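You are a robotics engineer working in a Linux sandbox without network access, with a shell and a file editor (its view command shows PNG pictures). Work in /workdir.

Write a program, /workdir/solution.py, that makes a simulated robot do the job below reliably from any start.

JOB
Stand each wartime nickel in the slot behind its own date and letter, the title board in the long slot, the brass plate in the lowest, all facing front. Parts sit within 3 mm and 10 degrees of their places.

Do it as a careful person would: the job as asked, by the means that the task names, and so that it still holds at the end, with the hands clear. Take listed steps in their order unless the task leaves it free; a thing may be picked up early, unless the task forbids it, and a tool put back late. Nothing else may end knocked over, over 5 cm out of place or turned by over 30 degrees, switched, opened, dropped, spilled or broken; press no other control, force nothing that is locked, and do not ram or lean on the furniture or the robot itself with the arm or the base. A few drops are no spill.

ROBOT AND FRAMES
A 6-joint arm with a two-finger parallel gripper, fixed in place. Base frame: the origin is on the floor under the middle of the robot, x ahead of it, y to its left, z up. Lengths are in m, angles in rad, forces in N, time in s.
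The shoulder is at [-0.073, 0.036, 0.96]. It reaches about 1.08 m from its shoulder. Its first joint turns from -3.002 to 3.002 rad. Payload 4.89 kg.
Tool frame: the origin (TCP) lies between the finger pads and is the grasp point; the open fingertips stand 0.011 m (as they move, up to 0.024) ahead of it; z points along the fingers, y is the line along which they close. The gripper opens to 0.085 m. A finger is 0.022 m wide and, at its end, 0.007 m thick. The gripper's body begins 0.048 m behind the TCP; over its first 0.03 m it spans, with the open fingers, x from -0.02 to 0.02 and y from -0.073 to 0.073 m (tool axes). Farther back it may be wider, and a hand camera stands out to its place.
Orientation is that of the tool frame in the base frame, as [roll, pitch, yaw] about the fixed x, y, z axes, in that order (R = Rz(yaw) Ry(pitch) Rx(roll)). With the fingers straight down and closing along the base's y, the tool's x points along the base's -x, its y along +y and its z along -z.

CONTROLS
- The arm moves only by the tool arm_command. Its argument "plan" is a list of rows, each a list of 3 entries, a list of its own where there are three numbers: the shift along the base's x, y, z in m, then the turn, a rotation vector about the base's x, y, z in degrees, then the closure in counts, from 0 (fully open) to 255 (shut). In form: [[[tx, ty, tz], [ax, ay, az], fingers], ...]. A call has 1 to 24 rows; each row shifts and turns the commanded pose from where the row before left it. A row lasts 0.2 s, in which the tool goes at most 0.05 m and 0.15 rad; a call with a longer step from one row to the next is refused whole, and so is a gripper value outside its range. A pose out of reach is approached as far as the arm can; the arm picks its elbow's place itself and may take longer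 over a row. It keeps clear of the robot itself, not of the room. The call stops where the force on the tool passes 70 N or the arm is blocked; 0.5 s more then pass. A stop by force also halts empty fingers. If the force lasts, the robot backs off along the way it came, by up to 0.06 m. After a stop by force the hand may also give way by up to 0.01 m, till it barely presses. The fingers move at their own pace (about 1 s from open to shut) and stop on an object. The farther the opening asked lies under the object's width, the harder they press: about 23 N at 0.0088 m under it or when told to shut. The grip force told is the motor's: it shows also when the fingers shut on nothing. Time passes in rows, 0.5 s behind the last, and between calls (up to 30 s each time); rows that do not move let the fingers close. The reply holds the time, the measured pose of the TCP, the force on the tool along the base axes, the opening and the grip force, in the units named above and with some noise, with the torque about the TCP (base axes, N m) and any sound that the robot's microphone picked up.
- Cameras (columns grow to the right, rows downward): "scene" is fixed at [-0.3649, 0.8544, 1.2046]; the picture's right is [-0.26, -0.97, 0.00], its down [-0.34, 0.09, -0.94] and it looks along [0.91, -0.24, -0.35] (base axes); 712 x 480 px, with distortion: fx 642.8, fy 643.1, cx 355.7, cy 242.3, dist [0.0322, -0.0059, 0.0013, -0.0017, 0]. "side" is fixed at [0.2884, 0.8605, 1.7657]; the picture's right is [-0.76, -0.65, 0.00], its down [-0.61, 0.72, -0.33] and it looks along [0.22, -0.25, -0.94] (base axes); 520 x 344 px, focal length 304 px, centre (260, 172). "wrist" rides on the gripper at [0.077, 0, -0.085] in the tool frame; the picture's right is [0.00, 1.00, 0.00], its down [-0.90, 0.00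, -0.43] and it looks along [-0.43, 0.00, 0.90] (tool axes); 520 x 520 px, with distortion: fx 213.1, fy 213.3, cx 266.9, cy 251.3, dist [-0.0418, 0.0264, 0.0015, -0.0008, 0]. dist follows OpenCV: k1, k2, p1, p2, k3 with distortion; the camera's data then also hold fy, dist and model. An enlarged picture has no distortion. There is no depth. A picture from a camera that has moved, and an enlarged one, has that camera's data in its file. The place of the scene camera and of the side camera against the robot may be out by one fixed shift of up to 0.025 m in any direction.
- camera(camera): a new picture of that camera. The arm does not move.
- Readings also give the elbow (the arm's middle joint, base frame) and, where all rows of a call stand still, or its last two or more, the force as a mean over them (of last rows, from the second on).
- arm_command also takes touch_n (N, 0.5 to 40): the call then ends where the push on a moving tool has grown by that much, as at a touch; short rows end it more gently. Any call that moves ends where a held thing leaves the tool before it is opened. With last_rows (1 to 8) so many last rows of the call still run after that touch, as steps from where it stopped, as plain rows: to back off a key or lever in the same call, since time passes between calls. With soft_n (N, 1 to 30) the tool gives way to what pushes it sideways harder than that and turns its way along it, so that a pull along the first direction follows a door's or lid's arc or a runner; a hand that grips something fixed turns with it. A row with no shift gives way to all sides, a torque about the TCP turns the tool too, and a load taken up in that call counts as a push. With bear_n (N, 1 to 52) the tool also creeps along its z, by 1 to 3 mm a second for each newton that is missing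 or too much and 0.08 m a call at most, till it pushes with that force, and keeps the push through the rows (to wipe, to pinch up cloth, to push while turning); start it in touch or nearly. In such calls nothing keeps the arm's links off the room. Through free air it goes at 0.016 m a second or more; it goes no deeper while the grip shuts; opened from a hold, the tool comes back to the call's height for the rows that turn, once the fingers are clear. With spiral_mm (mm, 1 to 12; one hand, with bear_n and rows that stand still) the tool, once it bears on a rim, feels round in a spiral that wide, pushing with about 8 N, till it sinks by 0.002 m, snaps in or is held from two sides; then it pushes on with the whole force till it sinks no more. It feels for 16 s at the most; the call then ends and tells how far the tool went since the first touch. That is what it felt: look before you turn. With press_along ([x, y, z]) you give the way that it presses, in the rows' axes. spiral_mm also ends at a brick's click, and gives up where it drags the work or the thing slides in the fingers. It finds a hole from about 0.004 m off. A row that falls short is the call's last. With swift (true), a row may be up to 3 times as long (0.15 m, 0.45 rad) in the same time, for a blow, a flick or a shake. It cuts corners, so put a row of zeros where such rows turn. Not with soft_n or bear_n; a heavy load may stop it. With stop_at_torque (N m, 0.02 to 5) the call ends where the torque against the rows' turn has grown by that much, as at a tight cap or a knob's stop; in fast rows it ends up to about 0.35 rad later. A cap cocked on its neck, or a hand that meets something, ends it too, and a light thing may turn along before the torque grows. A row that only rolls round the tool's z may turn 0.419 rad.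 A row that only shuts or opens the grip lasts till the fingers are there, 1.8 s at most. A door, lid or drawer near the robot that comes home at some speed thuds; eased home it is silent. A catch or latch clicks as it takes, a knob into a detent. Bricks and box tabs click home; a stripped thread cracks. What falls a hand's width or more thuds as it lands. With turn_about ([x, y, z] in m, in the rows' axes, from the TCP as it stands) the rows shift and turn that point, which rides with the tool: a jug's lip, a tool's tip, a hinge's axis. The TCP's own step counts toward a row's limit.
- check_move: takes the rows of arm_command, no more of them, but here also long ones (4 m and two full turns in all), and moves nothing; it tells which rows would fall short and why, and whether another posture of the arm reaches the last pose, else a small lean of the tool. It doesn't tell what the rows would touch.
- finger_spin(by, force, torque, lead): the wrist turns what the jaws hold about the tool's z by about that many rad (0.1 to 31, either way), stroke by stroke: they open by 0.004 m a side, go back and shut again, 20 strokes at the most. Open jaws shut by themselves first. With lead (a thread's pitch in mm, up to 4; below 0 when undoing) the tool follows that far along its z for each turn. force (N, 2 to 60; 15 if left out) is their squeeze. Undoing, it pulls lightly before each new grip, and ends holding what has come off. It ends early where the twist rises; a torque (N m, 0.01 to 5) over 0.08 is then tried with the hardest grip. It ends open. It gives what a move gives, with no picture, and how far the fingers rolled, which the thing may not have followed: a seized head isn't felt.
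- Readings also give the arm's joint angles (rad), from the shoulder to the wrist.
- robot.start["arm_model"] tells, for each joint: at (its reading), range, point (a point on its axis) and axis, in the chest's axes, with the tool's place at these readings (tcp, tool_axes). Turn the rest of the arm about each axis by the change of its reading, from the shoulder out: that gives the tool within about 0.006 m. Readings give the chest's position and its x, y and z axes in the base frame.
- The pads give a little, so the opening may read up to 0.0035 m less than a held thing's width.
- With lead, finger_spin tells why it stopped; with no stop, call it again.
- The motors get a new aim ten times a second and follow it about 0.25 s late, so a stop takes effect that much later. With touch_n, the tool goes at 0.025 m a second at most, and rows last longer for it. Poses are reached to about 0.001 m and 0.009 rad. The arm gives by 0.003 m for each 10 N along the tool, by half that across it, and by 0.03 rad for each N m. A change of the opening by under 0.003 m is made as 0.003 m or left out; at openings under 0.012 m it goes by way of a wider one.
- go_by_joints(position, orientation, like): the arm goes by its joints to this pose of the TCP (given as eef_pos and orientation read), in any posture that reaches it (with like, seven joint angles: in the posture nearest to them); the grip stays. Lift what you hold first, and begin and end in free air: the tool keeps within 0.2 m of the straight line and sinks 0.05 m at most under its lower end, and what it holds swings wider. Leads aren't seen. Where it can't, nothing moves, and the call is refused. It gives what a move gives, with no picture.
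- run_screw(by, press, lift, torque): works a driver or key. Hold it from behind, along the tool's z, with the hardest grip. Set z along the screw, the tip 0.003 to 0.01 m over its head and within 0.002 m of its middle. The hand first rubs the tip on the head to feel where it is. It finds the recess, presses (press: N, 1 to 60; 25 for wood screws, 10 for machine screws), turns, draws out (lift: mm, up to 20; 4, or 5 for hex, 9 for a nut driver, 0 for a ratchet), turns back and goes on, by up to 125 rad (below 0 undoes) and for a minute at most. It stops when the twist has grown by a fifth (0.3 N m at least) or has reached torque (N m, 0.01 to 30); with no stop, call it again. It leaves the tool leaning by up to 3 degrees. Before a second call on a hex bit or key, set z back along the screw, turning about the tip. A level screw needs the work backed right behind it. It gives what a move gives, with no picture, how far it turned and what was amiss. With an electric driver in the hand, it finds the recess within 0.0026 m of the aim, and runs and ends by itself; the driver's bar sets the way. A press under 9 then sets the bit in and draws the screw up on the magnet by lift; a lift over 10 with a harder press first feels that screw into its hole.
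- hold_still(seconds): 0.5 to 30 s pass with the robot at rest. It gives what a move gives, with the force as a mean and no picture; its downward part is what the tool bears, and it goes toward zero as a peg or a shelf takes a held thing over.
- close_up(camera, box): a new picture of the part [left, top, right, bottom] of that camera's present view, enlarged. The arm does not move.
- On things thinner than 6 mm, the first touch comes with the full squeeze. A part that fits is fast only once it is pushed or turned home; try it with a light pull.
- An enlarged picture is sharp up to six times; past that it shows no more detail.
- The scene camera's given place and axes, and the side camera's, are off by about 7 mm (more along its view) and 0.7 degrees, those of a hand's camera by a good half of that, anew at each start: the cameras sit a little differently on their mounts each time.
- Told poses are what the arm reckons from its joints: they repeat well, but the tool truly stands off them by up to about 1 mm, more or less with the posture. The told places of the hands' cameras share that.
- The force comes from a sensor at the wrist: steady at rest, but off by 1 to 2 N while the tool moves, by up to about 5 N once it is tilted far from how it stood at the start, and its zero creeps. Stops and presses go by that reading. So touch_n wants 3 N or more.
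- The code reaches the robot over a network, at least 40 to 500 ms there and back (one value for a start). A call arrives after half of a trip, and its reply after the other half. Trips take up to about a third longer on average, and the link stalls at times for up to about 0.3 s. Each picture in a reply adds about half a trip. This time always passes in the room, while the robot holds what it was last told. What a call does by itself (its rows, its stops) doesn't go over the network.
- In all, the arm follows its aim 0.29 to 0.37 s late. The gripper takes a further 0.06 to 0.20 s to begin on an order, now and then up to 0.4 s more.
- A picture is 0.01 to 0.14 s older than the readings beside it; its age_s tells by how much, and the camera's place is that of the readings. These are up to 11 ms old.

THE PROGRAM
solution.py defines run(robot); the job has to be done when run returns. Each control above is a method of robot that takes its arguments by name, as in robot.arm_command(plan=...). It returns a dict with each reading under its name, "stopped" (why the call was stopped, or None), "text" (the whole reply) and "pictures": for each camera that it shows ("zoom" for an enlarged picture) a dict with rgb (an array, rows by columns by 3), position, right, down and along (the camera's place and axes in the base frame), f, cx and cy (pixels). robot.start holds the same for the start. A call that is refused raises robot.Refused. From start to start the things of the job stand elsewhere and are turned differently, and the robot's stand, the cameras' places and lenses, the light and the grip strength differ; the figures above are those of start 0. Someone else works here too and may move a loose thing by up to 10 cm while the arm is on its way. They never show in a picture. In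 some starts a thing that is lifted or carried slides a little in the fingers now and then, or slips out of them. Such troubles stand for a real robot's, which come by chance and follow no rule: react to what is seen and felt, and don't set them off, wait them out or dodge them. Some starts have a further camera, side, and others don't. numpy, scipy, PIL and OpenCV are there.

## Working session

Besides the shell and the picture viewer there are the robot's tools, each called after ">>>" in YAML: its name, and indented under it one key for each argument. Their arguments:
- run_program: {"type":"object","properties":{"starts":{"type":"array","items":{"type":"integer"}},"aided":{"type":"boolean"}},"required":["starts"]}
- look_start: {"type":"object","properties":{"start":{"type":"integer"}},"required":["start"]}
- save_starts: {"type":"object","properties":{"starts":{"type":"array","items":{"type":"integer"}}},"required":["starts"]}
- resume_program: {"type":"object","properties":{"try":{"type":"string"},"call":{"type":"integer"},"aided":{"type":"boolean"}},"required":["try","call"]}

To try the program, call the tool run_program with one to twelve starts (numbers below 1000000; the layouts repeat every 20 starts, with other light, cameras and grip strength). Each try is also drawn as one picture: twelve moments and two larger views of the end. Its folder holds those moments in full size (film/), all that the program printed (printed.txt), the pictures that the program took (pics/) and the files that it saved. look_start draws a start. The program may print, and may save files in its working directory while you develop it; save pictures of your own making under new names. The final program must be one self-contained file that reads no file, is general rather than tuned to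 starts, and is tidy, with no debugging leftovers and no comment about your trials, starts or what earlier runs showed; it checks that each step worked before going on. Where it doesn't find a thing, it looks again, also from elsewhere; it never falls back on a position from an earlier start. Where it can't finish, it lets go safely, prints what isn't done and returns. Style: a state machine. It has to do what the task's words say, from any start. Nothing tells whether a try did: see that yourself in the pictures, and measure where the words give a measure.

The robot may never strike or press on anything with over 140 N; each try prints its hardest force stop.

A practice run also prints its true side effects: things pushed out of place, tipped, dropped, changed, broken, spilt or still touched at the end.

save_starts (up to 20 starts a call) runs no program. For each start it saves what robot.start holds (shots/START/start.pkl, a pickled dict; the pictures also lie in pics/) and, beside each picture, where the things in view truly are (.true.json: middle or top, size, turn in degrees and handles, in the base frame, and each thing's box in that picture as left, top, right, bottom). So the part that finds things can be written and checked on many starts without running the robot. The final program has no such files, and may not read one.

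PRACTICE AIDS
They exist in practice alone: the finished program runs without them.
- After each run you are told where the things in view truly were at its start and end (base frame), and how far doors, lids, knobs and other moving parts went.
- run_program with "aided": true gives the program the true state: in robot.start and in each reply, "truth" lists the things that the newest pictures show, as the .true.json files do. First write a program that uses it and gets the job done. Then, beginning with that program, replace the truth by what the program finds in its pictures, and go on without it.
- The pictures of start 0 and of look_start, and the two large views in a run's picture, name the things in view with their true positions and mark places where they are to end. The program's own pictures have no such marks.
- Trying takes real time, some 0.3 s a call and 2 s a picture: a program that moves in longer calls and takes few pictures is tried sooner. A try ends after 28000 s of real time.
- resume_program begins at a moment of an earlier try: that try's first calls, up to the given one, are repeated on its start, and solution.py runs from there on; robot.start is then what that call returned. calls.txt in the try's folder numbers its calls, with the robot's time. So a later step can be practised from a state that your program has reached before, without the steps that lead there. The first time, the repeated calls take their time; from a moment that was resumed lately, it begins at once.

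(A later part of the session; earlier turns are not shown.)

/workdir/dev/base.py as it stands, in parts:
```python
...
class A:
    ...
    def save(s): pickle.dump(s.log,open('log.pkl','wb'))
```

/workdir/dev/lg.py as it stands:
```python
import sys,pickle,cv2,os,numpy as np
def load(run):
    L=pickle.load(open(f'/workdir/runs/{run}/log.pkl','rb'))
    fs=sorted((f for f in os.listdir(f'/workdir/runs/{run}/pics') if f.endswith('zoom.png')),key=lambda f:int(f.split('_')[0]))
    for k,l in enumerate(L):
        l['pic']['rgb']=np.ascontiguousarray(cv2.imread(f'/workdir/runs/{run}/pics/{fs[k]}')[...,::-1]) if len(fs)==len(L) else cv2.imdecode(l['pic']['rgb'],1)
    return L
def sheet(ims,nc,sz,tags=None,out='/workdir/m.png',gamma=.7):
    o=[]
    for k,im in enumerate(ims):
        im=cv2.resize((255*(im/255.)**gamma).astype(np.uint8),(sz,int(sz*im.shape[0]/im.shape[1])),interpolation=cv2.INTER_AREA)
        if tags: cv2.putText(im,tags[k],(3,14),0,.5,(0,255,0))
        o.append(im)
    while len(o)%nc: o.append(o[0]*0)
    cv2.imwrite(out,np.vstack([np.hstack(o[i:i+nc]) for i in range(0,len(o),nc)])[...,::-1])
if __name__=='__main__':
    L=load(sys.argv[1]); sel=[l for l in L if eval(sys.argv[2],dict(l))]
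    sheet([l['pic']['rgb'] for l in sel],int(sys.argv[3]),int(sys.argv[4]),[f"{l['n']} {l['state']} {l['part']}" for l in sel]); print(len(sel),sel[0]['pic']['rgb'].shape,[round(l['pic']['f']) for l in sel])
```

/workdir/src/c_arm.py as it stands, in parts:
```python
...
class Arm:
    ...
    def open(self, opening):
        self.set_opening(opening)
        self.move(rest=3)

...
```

>>> run_program:
  starts: [120,121,122,124,125,126,127,128,129,132,133,135]
  aided: true

```text
start 120: the program ran to its end; ended at 933 s after 466 calls; force stops 0; side effects: none; picture: runs/020_start120/film.png
truly, at the start (base frame, m): stepped coin stand middle [0.515, 0.667, 0.795], turned -49.0 degrees; wartime nickel holder middle [0.675, 0.543, 0.793], turned -43.0 degrees; wartime nickel holder middle [0.271, 0.825, 0.793], turned -44.0 degrees; wartime nickel holder middle [0.688, 0.44, 0.793], turned -43.0 degrees; wartime nickel holder middle [0.26, 0.928, 0.793], turned -44.0 degrees; wartime nickel holder middle [0.374, 0.816, 0.793], turned -44.0 degrees; wartime nickel holder middle [0.733, 0.488, 0.793], turned -43.0 degrees; wartime nickel holder middle [0.214, 0.881, 0.793], turned -44.0 degrees; wartime nickel holder middle [0.63, 0.495, 0.793], turned -43.0 degrees; wartime nickel holder middle [0.746, 0.385, 0.793], turned -43.0 degrees; wartime nickel holder middle [0.328, 0.769, 0.793], turned -44.0 degrees; wartime nickel holder middle [0.317, 0.872, 0.793], turned -44.0 degrees; title board middle [0.782, 0.539, 0.81], turned -43.0 degrees; brass plate middle [0.366, 0.922, 0.782], turned -44.0 degrees; second nickel board middle [0.735, 0.49, 0.774], turned -43.0 degrees
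truly, at the end (base frame, m): stepped coin stand middle [0.515, 0.667, 0.795], turned -49.0 degrees; wartime nickel holder middle [0.418, 0.708, 0.806], turned -49.0 degrees; wartime nickel holder middle [0.459, 0.661, 0.806], turned -49.0 degrees; wartime nickel holder middle [0.5, 0.613, 0.806], turned -49.0 degrees; wartime nickel holder middle [0.542, 0.566, 0.806], turned -49.0 degrees; wartime nickel holder middle [0.455, 0.74, 0.826], turned -49.0 degrees; wartime nickel holder middle [0.496, 0.692, 0.826], turned -49.0 degrees; wartime nickel holder middle [0.537, 0.644, 0.826], turned -49.0 degrees; wartime nickel holder middle [0.578, 0.597, 0.826], turned -49.0 degrees; wartime nickel holder middle [0.511, 0.747, 0.846], turned -49.0 degrees; wartime nickel holder middle [0.553, 0.7, 0.846], turned -49.0 degrees; wartime nickel holder middle [0.594, 0.652, 0.846], turned -49.0 degrees; title board middle [0.691, 0.484, 0.779], turned -43.0 degrees; brass plate middle [0.448, 0.609, 0.78], turned -49.0 degrees; second nickel board middle [0.721, 0.478, 0.774], turned -43.0 degrees; first nickel board middle [0.312, 0.867, 0.768], turned -44.0 degrees
Not done: title board

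start 121: the program crashed; ended at 2605 s after 1301 calls; force stops 0; side effects: none; picture: runs/020_start121/film.png
truly, at the start (base frame, m): stepped coin stand middle [0.541, 0.603, 0.795], turned -50.0 degrees; wartime nickel holder middle [0.682, 0.411, 0.793], turned -47.0 degrees; wartime nickel holder middle [0.277, 0.751, 0.793], turned -33.0 degrees; wartime nickel holder middle [0.688, 0.308, 0.793], turned -47.0 degrees; wartime nickel holder middle [0.245, 0.85, 0.793], turned -33.0 degrees; wartime nickel holder middle [0.38, 0.763, 0.793], turned -33.0 degrees; wartime nickel holder middle [0.737, 0.353, 0.793], turned -47.0 degrees; wartime nickel holder middle [0.209, 0.794, 0.793], turned -33.0 degrees; wartime nickel holder middle [0.634, 0.366, 0.793], turned -47.0 degrees; wartime nickel holder middle [0.743, 0.249, 0.793], turned -47.0 degrees; wartime nickel holder middle [0.344, 0.708, 0.793], turned -33.0 degrees; wartime nickel holder middle [0.312, 0.806, 0.793], turned -33.0 degrees; title board middle [0.788, 0.4, 0.81], turned -47.0 degrees; brass plate middle [0.35, 0.865, 0.782], turned -33.0 degrees; first nickel board middle [0.313, 0.808, 0.768], turned -33.0 degrees
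truly, at the end (base frame, m): stepped coin stand middle [0.541, 0.604, 0.795], turned -50.0 degrees; wartime nickel holder middle [0.445, 0.646, 0.806], turned -50.0 degrees; wartime nickel holder middle [0.486, 0.598, 0.806], turned -50.0 degrees; wartime nickel holder middle [0.526, 0.55, 0.806], turned -50.0 degrees; wartime nickel holder middle [0.242, 0.847, 0.793], turned -32.0 degrees; wartime nickel holder middle [0.378, 0.762, 0.793], turned -32.0 degrees; wartime nickel holder middle [0.737, 0.353, 0.793], turned -47.0 degrees; wartime nickel holder middle [0.208, 0.791, 0.793], turned -32.0 degrees; wartime nickel holder middle [0.634, 0.367, 0.793], turned -47.0 degrees; wartime nickel holder middle [0.539, 0.683, 0.846], turned -50.0 degrees; wartime nickel holder middle [0.579, 0.636, 0.846], turned -50.0 degrees; wartime nickel holder middle [0.31, 0.804, 0.793], turned -32.0 degrees; title board middle [0.788, 0.401, 0.81], turned -47.0 degrees; brass plate middle [0.348, 0.863, 0.782], turned -32.0 degrees; second nickel board middle [0.739, 0.354, 0.774], turned -47.0 degrees; nickel middle [1.004, 0.382, 0.765], turned -45.0 degrees
truly, parts that move: scale power button slides from 0 (shut) to 2 (open) mm: -0 at the start, -0 to -0 on the way, -0 at the end; scale tare button slides from 0 (shut) to 2 (open) mm: -0 at the start, -0 to -0 on the way, -0 at the end
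Traceback (most recent call last):
  File "solution.py", line 1972, in run
    state = job.step(state); p = job.part; extra = ""
  File "solution.py", line 1447, in step
    return state()
  File "solution.py", line 1619, in search
    found = self.locate(part, spot)
  File "solution.py", line 1632, in locate
    views = [self.view_from(place, area) for place in places]
             ~~~~~~~~~~~~~~^^^^^^^^^^^^^
  File "solution.py", line 1486, in view_from
    self.cross_to(self.eye.vantage(place, points, self.arm.aim if like is None else like))
    ~~~~~~~~~~~~~^^^^^^^^^^^^^^^^^^^^^^^^^^^^^^^^^^^^^^^^^^^^^^^^^^^^^^^^^^^^^^^^^^^^^^^^^
  File "solution.py", line 1476, in cross_to
    return self.arm.move(*route, shifted(over, extra), over, rest=rest)
           ~~~~~~~~~~~~~^^^^^^^^^^^^^^^^^^^^^^^^^^^^^^^^^^^^^^^^^^^^^^^
  File "solution.py", line 912, in move
    self.read(self.robot.arm_command(plan=rows, **options))
              ~~~~~~~~~~~~~~~~~~~~~~^^^^^^^^^^^^^^^^^^^^^^
  File "solution.py", line 2000, in arm_command
    if st["left"] is None or job.in_hand is None or spy.state not in ("lift", "sight_slot", "insert") or "bear_n" in kw: return spy.__getattr__("arm_command")(**kw)
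                                                                                                                                ~~~~~~~~~~~~~~~~~~~~~~~~~~~~~~^^^^^^
  File "solution.py", line 1928, in call
    if s.n > 1300 or _time.time() - _T0 > 2400: raise SystemError("dev budget spent")
                                                ^^^^^^^^^^^^^^^^^^^^^^^^^^^^^^^^^^^^^
SystemError: dev budget spent

start 122: the program ran to its end; ended at 2228 s after 1042 calls; force stops 0; side effects: wn title on the floor; picture: runs/020_start122/film.png
truly, at the start (base frame, m): stepped coin stand middle [0.534, 0.633, 0.795], turned -42.0 degrees; wartime nickel holder middle [0.722, 0.465, 0.793], turned -37.0 degrees; wartime nickel holder middle [0.31, 0.8, 0.793], turned -39.0 degrees; wartime nickel holder middle [0.746, 0.364, 0.793], turned -37.0 degrees; wartime nickel holder middle [0.29, 0.902, 0.793], turned -39.0 degrees; wartime nickel holder middle [0.414, 0.8, 0.793], turned -39.0 degrees; wartime nickel holder middle [0.786, 0.417, 0.793], turned -37.0 degrees; wartime nickel holder middle [0.248, 0.851, 0.793], turned -39.0 degrees; wartime nickel holder middle [0.682, 0.412, 0.793], turned -37.0 degrees; wartime nickel holder middle [0.81, 0.316, 0.793], turned -37.0 degrees; wartime nickel holder middle [0.372, 0.749, 0.793], turned -39.0 degrees; wartime nickel holder middle [0.352, 0.851, 0.793], turned -39.0 degrees; title board middle [0.828, 0.473, 0.81], turned -37.0 degrees; brass plate middle [0.396, 0.905, 0.782], turned -39.0 degrees
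truly, at the end (base frame, m): stepped coin stand middle [0.534, 0.633, 0.795], turned -42.0 degrees; wartime nickel holder middle [0.433, 0.662, 0.806], turned -42.0 degrees; wartime nickel holder middle [0.48, 0.62, 0.806], turned -42.0 degrees; wartime nickel holder middle [0.527, 0.577, 0.806], turned -42.0 degrees; wartime nickel holder middle [0.573, 0.535, 0.806], turned -42.0 degrees; wartime nickel holder middle [0.466, 0.697, 0.826], turned -42.0 degrees; wartime nickel holder middle [0.512, 0.655, 0.826], turned -42.0 degrees; wartime nickel holder middle [0.559, 0.613, 0.826], turned -42.0 degrees; wartime nickel holder middle [0.605, 0.57, 0.826], turned -42.0 degrees; wartime nickel holder middle [0.521, 0.712, 0.846], turned -42.0 degrees; wartime nickel holder middle [0.568, 0.669, 0.846], turned -42.0 degrees; wartime nickel holder middle [0.614, 0.627, 0.846], turned -42.0 degrees; title board middle [0.135, -0.247, 0.003], turned 29.0 degrees; brass plate middle [0.475, 0.567, 0.78], turned -42.0 degrees; first nickel board middle [0.353, 0.852, 0.768], turned -40.0 degrees; second nickel board middle [0.787, 0.418, 0.774], turned -37.0 degrees
Not done: title board

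start 124: the program ran to its end; ended at 1050 s after 538 calls; force stops 0; side effects: none; picture: runs/020_start124/film.png
truly, at the start (base frame, m): stepped coin stand middle [0.487, 0.62, 0.795], turned -52.0 degrees; wartime nickel holder middle [0.654, 0.463, 0.793], turned -42.0 degrees; wartime nickel holder middle [0.237, 0.825, 0.793], turned -51.0 degrees; wartime nickel holder middle [0.669, 0.361, 0.793], turned -42.0 degrees; wartime nickel holder middle [0.238, 0.929, 0.793], turned -51.0 degrees; wartime nickel holder middle [0.339, 0.805, 0.793], turned -51.0 degrees; wartime nickel holder middle [0.713, 0.41, 0.793], turned -42.0 degrees; wartime nickel holder middle [0.187, 0.887, 0.793], turned -51.0 degrees; wartime nickel holder middle [0.609, 0.414, 0.793], turned -42.0 degrees; wartime nickel holder middle [0.728, 0.307, 0.793], turned -42.0 degrees; wartime nickel holder middle [0.288, 0.763, 0.793], turned -51.0 degrees; wartime nickel holder middle [0.289, 0.867, 0.793], turned -51.0 degrees; title board middle [0.76, 0.462, 0.81], turned -42.0 degrees; brass plate middle [0.343, 0.911, 0.782], turned -51.0 degrees
truly, at the end (base frame, m): stepped coin stand middle [0.487, 0.62, 0.795], turned -52.0 degrees; wartime nickel holder middle [0.392, 0.666, 0.806], turned -52.0 degrees; wartime nickel holder middle [0.431, 0.617, 0.806], turned -51.0 degrees; wartime nickel holder middle [0.47, 0.567, 0.806], turned -51.0 degrees; wartime nickel holder middle [0.509, 0.518, 0.806], turned -51.0 degrees; wartime nickel holder middle [0.43, 0.696, 0.826], turned -51.0 degrees; wartime nickel holder middle [0.469, 0.646, 0.826], turned -51.0 degrees; wartime nickel holder middle [0.508, 0.597, 0.826], turned -51.0 degrees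; wartime nickel holder middle [0.546, 0.547, 0.826], turned -52.0 degrees; wartime nickel holder middle [0.487, 0.701, 0.846], turned -51.0 degrees; wartime nickel holder middle [0.526, 0.651, 0.846], turned -51.0 degrees; wartime nickel holder middle [0.565, 0.601, 0.846], turned -51.0 degrees; title board middle [0.554, 0.674, 0.854], turned -52.0 degrees; brass plate middle [0.417, 0.565, 0.78], turned -52.0 degrees; first nickel board middle [0.293, 0.87, 0.768], turned -51.0 degrees; second nickel board middle [0.715, 0.412, 0.774], turned -41.0 degrees
All parts stand in their slots.

start 125: the program ran to its end; ended at 1728 s after 672 calls; force stops 0; side effects: none; picture: runs/020_start125/film.png
truly, at the start (base frame, m): stepped coin stand middle [0.441, 0.602, 0.795], turned -46.0 degrees; wartime nickel holder middle [0.639, 0.436, 0.793], turned -56.0 degrees; wartime nickel holder middle [0.216, 0.763, 0.793], turned -44.0 degrees; wartime nickel holder middle [0.63, 0.332, 0.793], turned -56.0 degrees; wartime nickel holder middle [0.205, 0.867, 0.793], turned -44.0 degrees; wartime nickel holder middle [0.319, 0.755, 0.793], turned -44.0 degrees; wartime nickel holder middle [0.684, 0.37, 0.793], turned -56.0 degrees; wartime nickel holder middle [0.159, 0.819, 0.793], turned -44.0 degrees; wartime nickel holder middle [0.584, 0.398, 0.793], turned -56.0 degrees; wartime nickel holder middle [0.675, 0.266, 0.793], turned -56.0 degrees; wartime nickel holder middle [0.273, 0.707, 0.793], turned -44.0 degrees; wartime nickel holder middle [0.262, 0.811, 0.793], turned -44.0 degrees; title board middle [0.742, 0.409, 0.81], turned -56.0 degrees; brass plate middle [0.311, 0.861, 0.782], turned -44.0 degrees
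truly, at the end (base frame, m): stepped coin stand middle [0.441, 0.601, 0.795], turned -46.0 degrees; wartime nickel holder middle [0.342, 0.638, 0.806], turned -46.0 degrees; wartime nickel holder middle [0.386, 0.592, 0.806], turned -46.0 degrees; wartime nickel holder middle [0.429, 0.546, 0.806], turned -46.0 degrees; wartime nickel holder middle [0.472, 0.501, 0.806], turned -46.0 degrees; wartime nickel holder middle [0.377, 0.671, 0.826], turned -46.0 degrees; wartime nickel holder middle [0.421, 0.625, 0.826], turned -46.0 degrees; wartime nickel holder middle [0.464, 0.581, 0.826], turned -46.0 degrees; wartime nickel holder middle [0.507, 0.534, 0.826], turned -46.0 degrees; wartime nickel holder middle [0.434, 0.681, 0.846], turned -46.0 degrees; wartime nickel holder middle [0.477, 0.636, 0.846], turned -46.0 degrees; wartime nickel holder middle [0.519, 0.589, 0.846], turned -46.0 degrees; title board middle [0.503, 0.661, 0.854], turned -46.0 degrees; brass plate middle [0.377, 0.54, 0.78], turned -46.0 degrees; first nickel board middle [0.264, 0.813, 0.768], turned -44.0 degrees; second nickel board middle [0.687, 0.371, 0.774], turned -55.0 degrees
truly, parts that move: scale tare button slides from 0 (shut) to 2 (open) mm: -0 at the start, -0 to -0 on the way, -0 at the end
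All parts stand in their slots.

start 126: the program ran to its end; ended at 104 s after 46 calls; force stops 0; side effects: none; picture: runs/020_start126/film.png
truly, at the start (base frame, m): stepped coin stand middle [0.635, 0.682, 0.796], turned -155.0 degrees; wartime nickel holder middle [0.752, 0.46, 0.793], turned -56.0 degrees; wartime nickel holder middle [0.274, 0.791, 0.793], turned -47.0 degrees; wartime nickel holder middle [0.741, 0.356, 0.793], turned -56.0 degrees; wartime nickel holder middle [0.268, 0.894, 0.793], turned -47.0 degrees; wartime nickel holder middle [0.377, 0.777, 0.793], turned -47.0 degrees; wartime nickel holder middle [0.796, 0.393, 0.793], turned -56.0 degrees; wartime nickel holder middle [0.22, 0.849, 0.793], turned -47.0 degrees; wartime nickel holder middle [0.697, 0.423, 0.793], turned -56.0 degrees; wartime nickel holder middle [0.786, 0.29, 0.793], turned -56.0 degrees; wartime nickel holder middle [0.329, 0.732, 0.793], turned -47.0 degrees; wartime nickel holder middle [0.323, 0.836, 0.793], turned -47.0 degrees; title board middle [0.854, 0.432, 0.81], turned -56.0 degrees; brass plate middle [0.374, 0.883, 0.782], turned -47.0 degrees
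truly, at the end (base frame, m): stepped coin stand middle [0.635, 0.682, 0.796], turned -155.0 degrees; wartime nickel holder middle [0.752, 0.46, 0.793], turned -56.0 degrees; wartime nickel holder middle [0.274, 0.791, 0.793], turned -47.0 degrees; wartime nickel holder middle [0.741, 0.356, 0.793], turned -56.0 degrees; wartime nickel holder middle [0.268, 0.894, 0.793], turned -47.0 degrees; wartime nickel holder middle [0.377, 0.777, 0.793], turned -47.0 degrees; wartime nickel holder middle [0.796, 0.393, 0.793], turned -56.0 degrees; wartime nickel holder middle [0.22, 0.849, 0.793], turned -47.0 degrees; wartime nickel holder middle [0.697, 0.423, 0.793], turned -56.0 degrees; wartime nickel holder middle [0.786, 0.29, 0.793], turned -56.0 degrees; wartime nickel holder middle [0.329, 0.732, 0.793], turned -47.0 degrees; wartime nickel holder middle [0.323, 0.836, 0.793], turned -47.0 degrees; title board middle [0.854, 0.432, 0.81], turned -56.0 degrees; brass plate middle [0.374, 0.883, 0.782], turned -47.0 degrees
Not done: 1942 P, 1942 S, 1943 P, 1943 D, 1943 S, 1944 P, 1944 D, 1944 S, 1945 P, 1945 D, 1945 S, title board, brass plate

start 127: the program ran to its end; ended at 850 s after 406 calls; force stops 0; side effects: none; picture: runs/020_start127/film.png
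truly, at the start (base frame, m): stepped coin stand middle [0.478, 0.596, 0.795], turned -42.0 degrees; wartime nickel holder middle [0.614, 0.413, 0.793], turned -41.0 degrees; wartime nickel holder middle [0.213, 0.764, 0.793], turned -46.0 degrees; wartime nickel holder middle [0.632, 0.311, 0.793], turned -41.0 degrees; wartime nickel holder middle [0.204, 0.867, 0.793], turned -46.0 degrees; wartime nickel holder middle [0.316, 0.753, 0.793], turned -46.0 degrees; wartime nickel holder middle [0.675, 0.361, 0.793], turned -41.0 degrees; wartime nickel holder middle [0.157, 0.821, 0.793], turned -46.0 degrees; wartime nickel holder middle [0.571, 0.363, 0.793], turned -41.0 degrees; wartime nickel holder middle [0.693, 0.259, 0.793], turned -41.0 degrees; wartime nickel holder middle [0.269, 0.706, 0.793], turned -46.0 degrees; wartime nickel holder middle [0.26, 0.81, 0.793], turned -46.0 degrees; title board middle [0.721, 0.414, 0.81], turned -41.0 degrees; brass plate middle [0.31, 0.859, 0.782], turned -46.0 degrees
truly, at the end (base frame, m): stepped coin stand middle [0.478, 0.596, 0.795], turned -42.0 degrees; wartime nickel holder middle [0.377, 0.624, 0.806], turned -42.0 degrees; wartime nickel holder middle [0.423, 0.583, 0.806], turned -42.0 degrees; wartime nickel holder middle [0.471, 0.541, 0.806], turned -42.0 degrees; wartime nickel holder middle [0.517, 0.499, 0.806], turned -42.0 degrees; wartime nickel holder middle [0.408, 0.66, 0.826], turned -42.0 degrees; wartime nickel holder middle [0.455, 0.618, 0.826], turned -42.0 degrees; wartime nickel holder middle [0.502, 0.576, 0.826], turned -42.0 degrees; wartime nickel holder middle [0.549, 0.535, 0.826], turned -42.0 degrees; wartime nickel holder middle [0.463, 0.675, 0.846], turned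 -42.0 degrees; wartime nickel holder middle [0.511, 0.633, 0.846], turned -42.0 degrees; wartime nickel holder middle [0.558, 0.591, 0.846], turned -42.0 degrees; title board middle [0.725, 0.453, 0.779], turned -40.0 degrees; brass plate middle [0.419, 0.53, 0.78], turned -42.0 degrees; second nickel board middle [0.672, 0.357, 0.774], turned -40.0 degrees
truly, parts that move: scale tare button slides from 0 (shut) to 2 (open) mm: -0 at the start, -0 to -0 on the way, -0 at the end
Not done: title board

start 128: the program ran to its end; ended at 1032 s after 460 calls; force stops 0; side effects: none; picture: runs/020_start128/film.png
truly, at the start (base frame, m): stepped coin stand middle [0.568, 0.569, 0.795], turned -41.0 degrees; wartime nickel holder middle [0.726, 0.402, 0.793], turned -47.0 degrees; wartime nickel holder middle [0.305, 0.744, 0.793], turned -56.0 degrees; wartime nickel holder middle [0.731, 0.298, 0.793], turned -47.0 degrees; wartime nickel holder middle [0.315, 0.848, 0.793], turned -56.0 degrees; wartime nickel holder middle [0.405, 0.715, 0.793], turned -56.0 degrees; wartime nickel holder middle [0.78, 0.343, 0.793], turned -47.0 degrees; wartime nickel holder middle [0.26, 0.811, 0.793], turned -56.0 degrees; wartime nickel holder middle [0.677, 0.357, 0.793], turned -47.0 degrees; wartime nickel holder middle [0.785, 0.239, 0.793], turned -47.0 degrees; wartime nickel holder middle [0.35, 0.678, 0.793], turned -56.0 degrees; wartime nickel holder middle [0.36, 0.782, 0.793], turned -56.0 degrees; title board middle [0.831, 0.39, 0.81], turned -47.0 degrees; brass plate middle [0.418, 0.821, 0.782], turned -56.0 degrees; second nickel board middle [0.781, 0.344, 0.774], turned -47.0 degrees
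truly, at the end (base frame, m): stepped coin stand middle [0.568, 0.569, 0.795], turned -41.0 degrees; wartime nickel holder middle [0.467, 0.596, 0.806], turned -41.0 degrees; wartime nickel holder middle [0.515, 0.555, 0.806], turned -41.0 degrees; wartime nickel holder middle [0.562, 0.514, 0.806], turned -41.0 degrees; wartime nickel holder middle [0.609, 0.472, 0.806], turned -41.0 degrees; wartime nickel holder middle [0.498, 0.633, 0.826], turned -41.0 degrees; wartime nickel holder middle [0.546, 0.592, 0.826], turned -41.0 degrees; wartime nickel holder middle [0.593, 0.55, 0.826], turned -41.0 degrees; wartime nickel holder middle [0.641, 0.509, 0.826], turned -41.0 degrees; wartime nickel holder middle [0.554, 0.648, 0.846], turned -41.0 degrees; wartime nickel holder middle [0.599, 0.605, 0.846], turned -41.0 degrees; wartime nickel holder middle [0.648, 0.566, 0.846], turned -41.0 degrees; title board middle [0.625, 0.634, 0.854], turned -41.0 degrees; brass plate middle [0.51, 0.503, 0.78], turned -41.0 degrees; second nickel board middle [0.779, 0.342, 0.774], turned -47.0 degrees; first nickel board middle [0.36, 0.782, 0.768], turned -56.0 degrees
truly, parts that move: scale tare button slides from 0 (shut) to 2 (open) mm: -0 at the start, -0 to -0 on the way, -0 at the end; scale power button slides from 0 (shut) to 2 (open) mm: -0 at the start, -0 to -0 on the way, -0 at the end
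All parts stand in their slots.

start 129: the program ran to its end; ended at 971 s after 448 calls; force stops 0; side effects: none; picture: runs/020_start129/film.png
truly, at the start (base frame, m): stepped coin stand middle [0.469, 0.517, 0.795], turned -44.0 degrees; wartime nickel holder middle [0.627, 0.371, 0.793], turned -55.0 degrees; wartime nickel holder middle [0.186, 0.734, 0.793], turned -55.0 degrees; wartime nickel holder middle [0.618, 0.268, 0.793], turned -55.0 degrees; wartime nickel holder middle [0.194, 0.838, 0.793], turned -55.0 degrees; wartime nickel holder middle [0.286, 0.707, 0.793], turned -55.0 degrees; wartime nickel holder middle [0.672, 0.305, 0.793], turned -55.0 degrees; wartime nickel holder middle [0.14, 0.8, 0.793], turned -55.0 degrees; wartime nickel holder middle [0.572, 0.334, 0.793], turned -55.0 degrees; wartime nickel holder middle [0.663, 0.202, 0.793], turned -55.0 degrees; wartime nickel holder middle [0.232, 0.669, 0.793], turned -55.0 degrees; wartime nickel holder middle [0.24, 0.772, 0.793], turned -55.0 degrees; title board middle [0.73, 0.345, 0.81], turned -55.0 degrees; brass plate middle [0.297, 0.812, 0.782], turned -55.0 degrees; second nickel board middle [0.674, 0.307, 0.774], turned -55.0 degrees
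truly, at the end (base frame, m): stepped coin stand middle [0.469, 0.517, 0.795], turned -44.0 degrees; wartime nickel holder middle [0.369, 0.549, 0.806], turned -44.0 degrees; wartime nickel holder middle [0.414, 0.506, 0.806], turned -44.0 degrees; wartime nickel holder middle [0.46, 0.462, 0.806], turned -44.0 degrees; wartime nickel holder middle [0.505, 0.418, 0.806], turned -44.0 degrees; wartime nickel holder middle [0.401, 0.584, 0.826], turned -44.0 degrees; wartime nickel holder middle [0.447, 0.54, 0.826], turned -44.0 degrees; wartime nickel holder middle [0.493, 0.497, 0.826], turned -44.0 degrees; wartime nickel holder middle [0.538, 0.453, 0.826], turned -44.0 degrees; wartime nickel holder middle [0.458, 0.597, 0.846], turned -44.0 degrees; wartime nickel holder middle [0.502, 0.551, 0.846], turned -44.0 degrees; wartime nickel holder middle [0.547, 0.508, 0.846], turned -44.0 degrees; title board middle [0.528, 0.579, 0.854], turned -44.0 degrees; brass plate middle [0.408, 0.454, 0.78], turned -44.0 degrees; second nickel board middle [0.674, 0.307, 0.774], turned -55.0 degrees; first nickel board middle [0.24, 0.773, 0.768], turned -55.0 degrees
truly, parts that move: coin case lid turns from 0 (shut) to 105 (open) degrees: -0 at the start, -0 to -0 on the way, -0 at the end
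All parts stand in their slots.

start 132: the program ran to its end; ended at 1076 s after 525 calls; force stops 0; side effects: none; picture: runs/020_start132/film.png
truly, at the start (base frame, m): stepped coin stand middle [0.485, 0.644, 0.795], turned -51.0 degrees; wartime nickel holder middle [0.655, 0.451, 0.793], turned -37.0 degrees; wartime nickel holder middle [0.248, 0.801, 0.793], turned -42.0 degrees; wartime nickel holder middle [0.678, 0.35, 0.793], turned -37.0 degrees; wartime nickel holder middle [0.232, 0.904, 0.793], turned -42.0 degrees; wartime nickel holder middle [0.351, 0.797, 0.793], turned -42.0 degrees; wartime nickel holder middle [0.718, 0.403, 0.793], turned -37.0 degrees; wartime nickel holder middle [0.188, 0.855, 0.793], turned -42.0 degrees; wartime nickel holder middle [0.615, 0.399, 0.793], turned -37.0 degrees; wartime nickel holder middle [0.742, 0.302, 0.793], turned -37.0 degrees; wartime nickel holder middle [0.307, 0.748, 0.793], turned -42.0 degrees; wartime nickel holder middle [0.292, 0.85, 0.793], turned -42.0 degrees; title board middle [0.761, 0.459, 0.81], turned -37.0 degrees; brass plate middle [0.338, 0.903, 0.782], turned -42.0 degrees
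truly, at the end (base frame, m): stepped coin stand middle [0.485, 0.644, 0.795], turned -51.0 degrees; wartime nickel holder middle [0.389, 0.688, 0.806], turned -51.0 degrees; wartime nickel holder middle [0.428, 0.639, 0.806], turned -51.0 degrees; wartime nickel holder middle [0.468, 0.59, 0.806], turned -51.0 degrees; wartime nickel holder middle [0.508, 0.541, 0.806], turned -51.0 degrees; wartime nickel holder middle [0.427, 0.718, 0.826], turned -51.0 degrees; wartime nickel holder middle [0.466, 0.669, 0.826], turned -51.0 degrees; wartime nickel holder middle [0.506, 0.62, 0.826], turned -51.0 degrees; wartime nickel holder middle [0.545, 0.571, 0.826], turned -51.0 degrees; wartime nickel holder middle [0.484, 0.724, 0.846], turned -51.0 degrees; wartime nickel holder middle [0.523, 0.675, 0.846], turned -51.0 degrees; wartime nickel holder middle [0.563, 0.626, 0.846], turned -51.0 degrees; title board middle [0.551, 0.697, 0.854], turned -51.0 degrees; brass plate middle [0.417, 0.588, 0.78], turned -51.0 degrees; first nickel board middle [0.293, 0.851, 0.768], turned -42.0 degrees; second nickel board middle [0.719, 0.404, 0.774], turned -37.0 degrees
All parts stand in their slots.

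start 133: the program ran to its end; ended at 1003 s after 474 calls; force stops 0; side effects: none; picture: runs/020_start133/film.png
truly, at the start (base frame, m): stepped coin stand middle [0.484, 0.515, 0.796], turned -151.0 degrees; wartime nickel holder middle [0.662, 0.328, 0.793], turned -50.0 degrees; wartime nickel holder middle [0.228, 0.657, 0.793], turned -42.0 degrees; wartime nickel holder middle [0.663, 0.225, 0.793], turned -50.0 degrees; wartime nickel holder middle [0.213, 0.759, 0.793], turned -42.0 degrees; wartime nickel holder middle [0.332, 0.653, 0.793], turned -42.0 degrees; wartime nickel holder middle [0.714, 0.267, 0.793], turned -50.0 degrees; wartime nickel holder middle [0.169, 0.71, 0.793], turned -42.0 degrees; wartime nickel holder middle [0.612, 0.286, 0.793], turned -50.0 degrees; wartime nickel holder middle [0.715, 0.164, 0.793], turned -50.0 degrees; wartime nickel holder middle [0.288, 0.603, 0.793], turned -42.0 degrees; wartime nickel holder middle [0.272, 0.706, 0.793], turned -42.0 degrees; title board middle [0.767, 0.312, 0.81], turned -50.0 degrees; brass plate middle [0.319, 0.758, 0.782], turned -42.0 degrees; second nickel board middle [0.715, 0.269, 0.774], turned -50.0 degrees
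truly, at the end (base frame, m): stepped coin stand middle [0.484, 0.515, 0.796], turned -150.0 degrees; wartime nickel holder middle [0.544, 0.601, 0.808], turned -150.0 degrees; wartime nickel holder middle [0.489, 0.57, 0.808], turned -150.0 degrees; wartime nickel holder middle [0.434, 0.539, 0.808], turned -150.0 degrees; wartime nickel holder middle [0.379, 0.508, 0.808], turned -150.0 degrees; wartime nickel holder middle [0.568, 0.559, 0.827], turned -150.0 degrees; wartime nickel holder middle [0.513, 0.528, 0.827], turned -150.0 degrees; wartime nickel holder middle [0.458, 0.497, 0.827], turned -150.0 degrees; wartime nickel holder middle [0.403, 0.465, 0.827], turned -150.0 degrees; wartime nickel holder middle [0.564, 0.501, 0.847], turned -150.0 degrees; wartime nickel holder middle [0.509, 0.47, 0.847], turned -150.0 degrees; wartime nickel holder middle [0.455, 0.439, 0.847], turned -150.0 degrees; title board middle [0.527, 0.439, 0.855], turned -150.0 degrees; brass plate middle [0.44, 0.591, 0.783], turned -151.0 degrees; nickel middle [0.57, 0.839, 0.763], turned 25.0 degrees; nickel middle [0.59, 0.822, 0.763], turned 33.0 degrees
All parts stand in their slots.

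start 135: the program crashed; ended at 2931 s after 1301 calls; force stops 0; side effects: none; picture: runs/020_start135/film.png
truly, at the start (base frame, m): stepped coin stand middle [0.551, 0.483, 0.795], turned -46.0 degrees; wartime nickel holder middle [0.734, 0.335, 0.793], turned -43.0 degrees; wartime nickel holder middle [0.302, 0.668, 0.793], turned -58.0 degrees; wartime nickel holder middle [0.747, 0.232, 0.793], turned -43.0 degrees; wartime nickel holder middle [0.315, 0.771, 0.793], turned -58.0 degrees; wartime nickel holder middle [0.4, 0.636, 0.793], turned -58.0 degrees; wartime nickel holder middle [0.793, 0.28, 0.793], turned -43.0 degrees; wartime nickel holder middle [0.259, 0.736, 0.793], turned -58.0 degrees; wartime nickel holder middle [0.689, 0.287, 0.793], turned -43.0 degrees; wartime nickel holder middle [0.805, 0.177, 0.793], turned -43.0 degrees; wartime nickel holder middle [0.345, 0.6, 0.793], turned -58.0 degrees; wartime nickel holder middle [0.358, 0.703, 0.793], turned -58.0 degrees; title board middle [0.841, 0.331, 0.81], turned -43.0 degrees; brass plate middle [0.417, 0.741, 0.782], turned -58.0 degrees; second nickel board middle [0.794, 0.282, 0.774], turned -43.0 degrees
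truly, at the end (base frame, m): stepped coin stand middle [0.551, 0.483, 0.795], turned -46.0 degrees; wartime nickel holder middle [0.451, 0.518, 0.806], turned -46.0 degrees; wartime nickel holder middle [0.494, 0.471, 0.806], turned -46.0 degrees; wartime nickel holder middle [0.539, 0.428, 0.806], turned -46.0 degrees; wartime nickel holder middle [0.583, 0.383, 0.806], turned -46.0 degrees; wartime nickel holder middle [0.485, 0.552, 0.826], turned -45.0 degrees; wartime nickel holder middle [0.509, 0.487, 0.812], turned -46.0 degrees; wartime nickel holder middle [0.574, 0.462, 0.826], turned -46.0 degrees; wartime nickel holder middle [0.618, 0.416, 0.826], turned -46.0 degrees; wartime nickel holder middle [0.54, 0.561, 0.846], turned -46.0 degrees; wartime nickel holder middle [0.587, 0.518, 0.846], turned -46.0 degrees; wartime nickel holder middle [0.63, 0.473, 0.846], turned -46.0 degrees; title board middle [0.559, 0.543, 0.873], turned -119.0 degrees; brass plate middle [0.414, 0.739, 0.782], turned -58.0 degrees; second nickel board middle [0.788, 0.277, 0.774], turned -43.0 degrees; nickel middle [1.039, 0.276, 0.765], turned -45.0 degrees
truly, parts that move: scale power button slides from 0 (shut) to 2 (open) mm: -0 at the start, -0 to -0 on the way, -0 at the end
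Traceback (most recent call last):
  File "solution.py", line 1972, in run
    state = job.step(state); p = job.part; extra = ""
  File "solution.py", line 1447, in step
    return state()
  File "solution.py", line 1619, in search
    found = self.locate(part, spot)
  File "solution.py", line 1632, in locate
    views = [self.view_from(place, area) for place in places]
             ~~~~~~~~~~~~~~^^^^^^^^^^^^^
  File "solution.py", line 1487, in view_from
    return self.eye.look(points)
           ~~~~~~~~~~~~~^^^^^^^^
  File "solution.py", line 983, in look
    reply = self.arm.robot.close_up(camera="wrist", box=box)
  File "solution.py", line 1928, in call
    if s.n > 1300 or _time.time() - _T0 > 2400: raise SystemError("dev budget spent")
                                                ^^^^^^^^^^^^^^^^^^^^^^^^^^^^^^^^^^^^^
SystemError: dev budget spent
```

```bash
cd /workdir; cat runs/020_start126/dev.txt | cut -c1-220; grep -v outline runs/020_start121/dev.txt | cut -c1-200 | sed -n '1,4p;30,75p'
```

```text
   TEXT 10 out of reach, approached as far as the arm can: row 11 (row 11: the arm would meet the robot's body; short by 0.02 m and 0.035 rad)
   TEXT 12 out of reach, approached as far as the arm can: row 1 (row 1: the arm would meet the robot's body; short by 0.037 m and 0.07 rad)
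   TEXT 14 out of reach, approached as far as the arm can: row 1 (row 1: the arm would meet the robot's body; short by 0.038 m and 0.07 rad)
[0-15 t34 c5.3] find_stand  
   TEXT 25 out of reach, approached as far as the arm can: row 13 (row 13: the arm would meet the robot's body; short by 0.037 m and 0.07 rad)
   TEXT 27 out of reach, approached as far as the arm can: row 1 (row 1: the arm would meet the robot's body; short by 0.038 m and 0.07 rad)
   TEXT 29 out of reach, approached as far as the arm can: row 1 (row 1: the arm would meet the robot's body; short by 0.039 m and 0.07 rad)
[15-30 t69 c5.2] find_stand  
   TEXT 40 out of reach, approached as far as the arm can: row 13 (row 13: the arm would meet the robot's body; short by 0.037 m and 0.07 rad)
   TEXT 42 out of reach, approached as far as the arm can: row 1 (row 1: the arm would meet the robot's body; short by 0.039 m and 0.07 rad)
   TEXT 44 out of reach, approached as far as the arm can: row 1 (row 1: the arm would meet the robot's body; short by 0.039 m and 0.07 rad)
[30-45 t103 c5.0] find_stand  
   TEXT 46 out of reach, approached as far as the arm can: row 1 (row 1: the arm would meet the robot's body; short by 0.029 m and 0.0 rad)
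[45-46 t104 c0.0] finish  
[0-2 t4 c0.6] find_stand   err[-60.   -0.    0.8] yaw0.3 tilt0/0 [501.9 648.8 761.2] -49.75
[2-14 t30 c1.7] calibrate  mount[ 2.6  2.3  2.5  1.6 -4.4  6. ] table 0.7599 err[-63.    1.   -0.1] yaw-0.3 tilt0/0 [501.5 652.  759.9] -50.25
[14-18 t42 c2.6] survey  missing []
[18-20 t50 c0.1] sight_part 1943 D err[ 0.7  1.2 -0.3] yaw-0.5 tilt1/0
    push 12N gap 8.9 at[-7.3 -0.3  8.9] rot[-0.4 -0.2  0.1] [-1.1, 0.4, 11.6] [0.05, -0.07, 0.0]
[45-166 t312 c0.6] feel_about 1943 D 
[166-172 t328 c0.0] put_back 1943 D 
    noted 1943 D placed=False seen2 at[244.5 849.4 794.6] up0.03 err[ 0.5 -1.7  1.6] yaw-0.2 tilt2/0
[172-181 t345 c0.8] search 1943 D 
[181-183 t354 c0.1] sight_part 1945 P err[ 0.6  1.  -0.2] yaw-0.8 tilt1/0
[183-192 t377 c0.1] take 1945 P F cost=0.0 z=[ 0.  0. -1.] tilt=1 spare=191 w=0.0063
[193-195 t383 c0.2] sight_slot 1945 P  err[-62.5   0.1  -0.3] yaw-0.3 tilt0/0 [501.1 652.1 759.8] -50.26
   STOP 196 insert stopped in row 14: the held thing left the tool; the commanded pose is now the measured one [539.9 684.3 947.6] [-0.2, 0.0, -0.1]
[195-196 t386 c0.0] insert 1945 P 
[196-196 t386 c0.0] lose 1945 P 
[196-196 t386 c0.0] choose 1945 P 1945 P
    noted 1945 P placed=False seen2 [-1.1 -0.8  9.9] [ -0.5   0.7 -11.8] err[ 0.2 -0.6  0.6] yaw-0.1 tilt1/0
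[196-204 t397 c2.3] search 1945 P 
[204-204 t397 c0.0] sight_part 1945 P err[ 0.2 -0.6  0.6] yaw-0.1 tilt1/0
[204-212 t417 c0.1] take 1945 P F cost=0.0 z=[ 0.  0. -1.] tilt=1 spare=74 w=0.0063
[213-215 t422 c0.2] sight_slot 1945 P  err[-62.6   0.3  -0.3] yaw-0.3 tilt0/0 [501.2 652.3 759.7] -50.26
    push 12N gap 0.7 at[ 0.1 -0.6  0.7] rot[-0.5  0.4  0.2] [-0.6, -1.6, 12.3] [0.04, 0.12, 0.01]
[215-223 t439 c0.1] insert 1945 P 
    noted 1945 P placed=True seen1 [ 0.4 -0.2 -1.1] [-0.3  0.1 -0.1] err[ 0.7  1.3 -1.1] yaw-0.4 tilt0/0
[226-228 t447 c0.3] verify 1945 P 
[228-228 t447 c0.0] sight_part 1943 D err[ 0.5 -1.7  1.6] yaw-0.2 tilt2/0
    noted 1943 D placed=False seen2 at[244.5 849.7 794.1] up0.03 err[ 0.3 -1.4  1.1] yaw-0.4 tilt2/0
[228-237 t465 c0.5] search 1943 D 
[237-237 t465 c0.0] sight_part 1943 D err[ 0.3 -1.4  1.1] yaw-0.4 tilt2/0
[237-249 t489 c0.1] take 1943 D F cost=0.0 z=[ 0.  0. -1.] tilt=1 spare=46 w=0.0063
[250-252 t494 c0.2] sight_slot 1943 D  err[-62.3  -0.1  -0.2] yaw-0.3 tilt0/0 [501.  651.9 759.8] -50.27
    push 12N gap 10.0 at[-0.3  0.1 10. ] rot[ 0.2 -0.2  0. ] [0.6, 1.1, 12.0] [0.09, -0.01, 0.0]
[252-261 t513 c0.0] insert 1943 D 
[261-263 t517 c0.2] sight_slot 1943 D  err[-62.3   0.1  -0.3] yaw-0.3 tilt0/0 [501.2 652.  759.7] -50.25
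    push 12N gap 10.1 at[ 0.1  0.2 10.1] rot[-0.4 -0.2 -0.4] [-0.6, -1.0, 12.3] [0.05, 0.13, 0.0]
[263-269 t532 c0.0] insert 1943 D 
    push 19N gap 9.9 at[ 0.3 -7.   9.9] rot[ 0.1 -0.1  0.1] [-0.9, -3.6, 20.4] [-0.06, 0.01, -0.03]
    push 12N gap 10.0 at[-0.   0.1 10. ] rot[-0.3 -0.1  0.1] [0.6, 0.5, 12.8] [0.08, -0.03, 0.01]
    push 12N gap 9.8 at[2.7 0.  9.8] rot[ 0.1  0.1 -0.3] [-2.6, -1.1, 13.2] [-0.03, -0.05, -0.02]
    push 12N gap 9.8 at[-2.7  0.8  9.8] rot[-0.6 -0.3  0.3] [-1.0, -1.7, 13.7] [0.01, 0.1, 0.0]
    push 12N gap 9.9 at[ 5.2 -0.4 10. ] rot[ 1.   0.1 -0.3] [-0.1, 0.7, 12.1] [0.06, -0.13, 0.0]
    push 12N gap 9.8 at[-5.2  0.1  9.8] rot[ 0.5 -0.4  0.3] [-1.3, -1.2, 13.9] [-0.04, 0.0, -0.01]
    push 12N gap 9.9 at[0.7 1.6 9.9] rot[-0.2  0.1 -0.3] [0.0, 0.9, 11.7] [0.0, -0.14, -0.01]
    push 12N gap 9.9 at[-0.4 -2.   9.9] rot[-0.6 -0.1  0.3] [0.0, 0.3, 11.9] [0.12, -0.09, 0.0]
    push 12N gap 9.9 at[ 7.3  0.1 10. ] rot[-0.   0.4 -0.2] [0.3, 0.7, 13.0] [-0.02, -0.16, 0.01]
    push 12N gap 9.9 at[-7.6 -0.1  9.9] rot[-0.3  0.1  0.3] [-1.0, 0.1, 12.4] [0.0, -0.01, -0.01]
    push 12N gap 9.8 at[-0.5  0.2  9.8] rot[-0.2  0.1 -0.3] [-1.0, -1.6, 13.7] [-0.06, 0.08, -0.01]
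    push 12N gap 9.8 at[2.8 0.5 9.8] rot[-0.5 -0.   0.4] [-1.2, 0.7, 11.8] [0.1, 0.04, 0.0]
    push 12N gap 9.7 at[-2.1  0.9  9.7] rot[-0.3 -0.3 -0.1] [-1.1, 0.4, 11.7] [0.1, 0.03, 0.0]
    push 12N gap 9.9 at[4.4 0.1 9.9] rot[ 0.3  0.3 -0.1] [0.0, 0.2, 12.4] [0.02, -0.14, -0.01]
```

```bash
cd /workdir && python3 dev/lg.py 020_start126 "n<26" 4 330
```

```text
11 (520, 520, 3) [315, 315, 316, 315, 556, 361, 1308, 315, 316, 316, 315]
```

View /workdir/m.png

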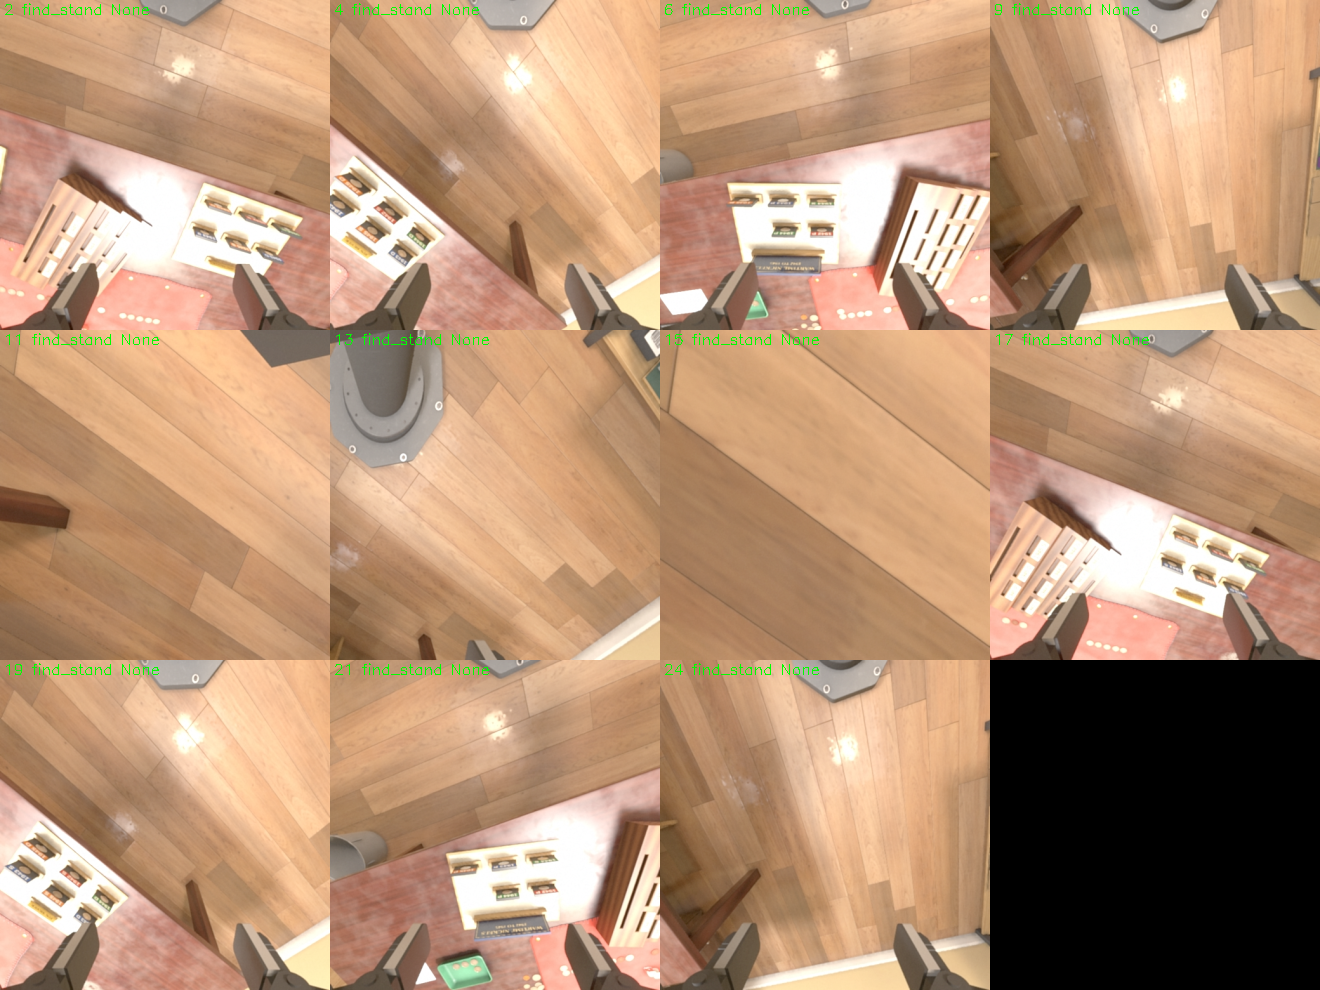

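```bash
cd /workdir && cat dev/lg.py; python3 dev/lg.py 020_start126 "n in (2,6,17)" 3 520; cp m.png m2.png; python3 dev/lg.py 020_start121 "n<=14" 4 390; python3 -c "
from PIL import Image
a=Image.open('m2.png');b=Image.open('m.png');c=Image.new('RGB',(1560,a.height+b.height));c.paste(a,(0,0));c.paste(b,(0,a.height));c.save('m.png')"
```

```text
import sys,pickle,cv2,os,numpy as np
def load(run):
    L=pickle.load(open(f'/workdir/runs/{run}/log.pkl','rb'))
    fs=sorted((f for f in os.listdir(f'/workdir/runs/{run}/pics') if f.endswith('zoom.png')),key=lambda f:int(f.split('_')[0]))
    for k,l in enumerate(L):
        l['pic']['rgb']=np.ascontiguousarray(cv2.imread(f'/workdir/runs/{run}/pics/{fs[k]}')[...,::-1]) if len(fs)==len(L) else cv2.imdecode(l['pic']['rgb'],1)
    return L
def sheet(ims,nc,sz,tags=None,out='/workdir/m.png',gamma=.7):
    o=[]
    for k,im in enumerate(ims):
        im=cv2.resize((255*(im/255.)**gamma).astype(np.uint8),(sz,int(sz*im.shape[0]/im.shape[1])),interpolation=cv2.INTER_AREA)
        if tags: cv2.putText(im,tags[k],(3,14),0,.5,(0,255,0))
        o.append(im)
    while len(o)%nc: o.append(o[0]*0)
    cv2.imwrite(out,np.vstack([np.hstack(o[i:i+nc]) for i in range(0,len(o),nc)])[...,::-1])
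if __name__=='__main__':
    L=load(sys.argv[1]); sel=[l for l in L if eval(sys.argv[2],dict(l))]
    sheet([l['pic']['rgb'] for l in sel],int(sys.argv[3]),int(sys.argv[4]),[f"{l['n']} {l['state']} {l['part']}" for l in sel]); print(len(sel),sel[0]['pic']['rgb'].shape,[round(l['pic']['f']) for l in sel])
3 (520, 520, 3) [315, 316, 315]
7 (520, 520, 3) [315, 336, 334, 330, 367, 366, 348]
```

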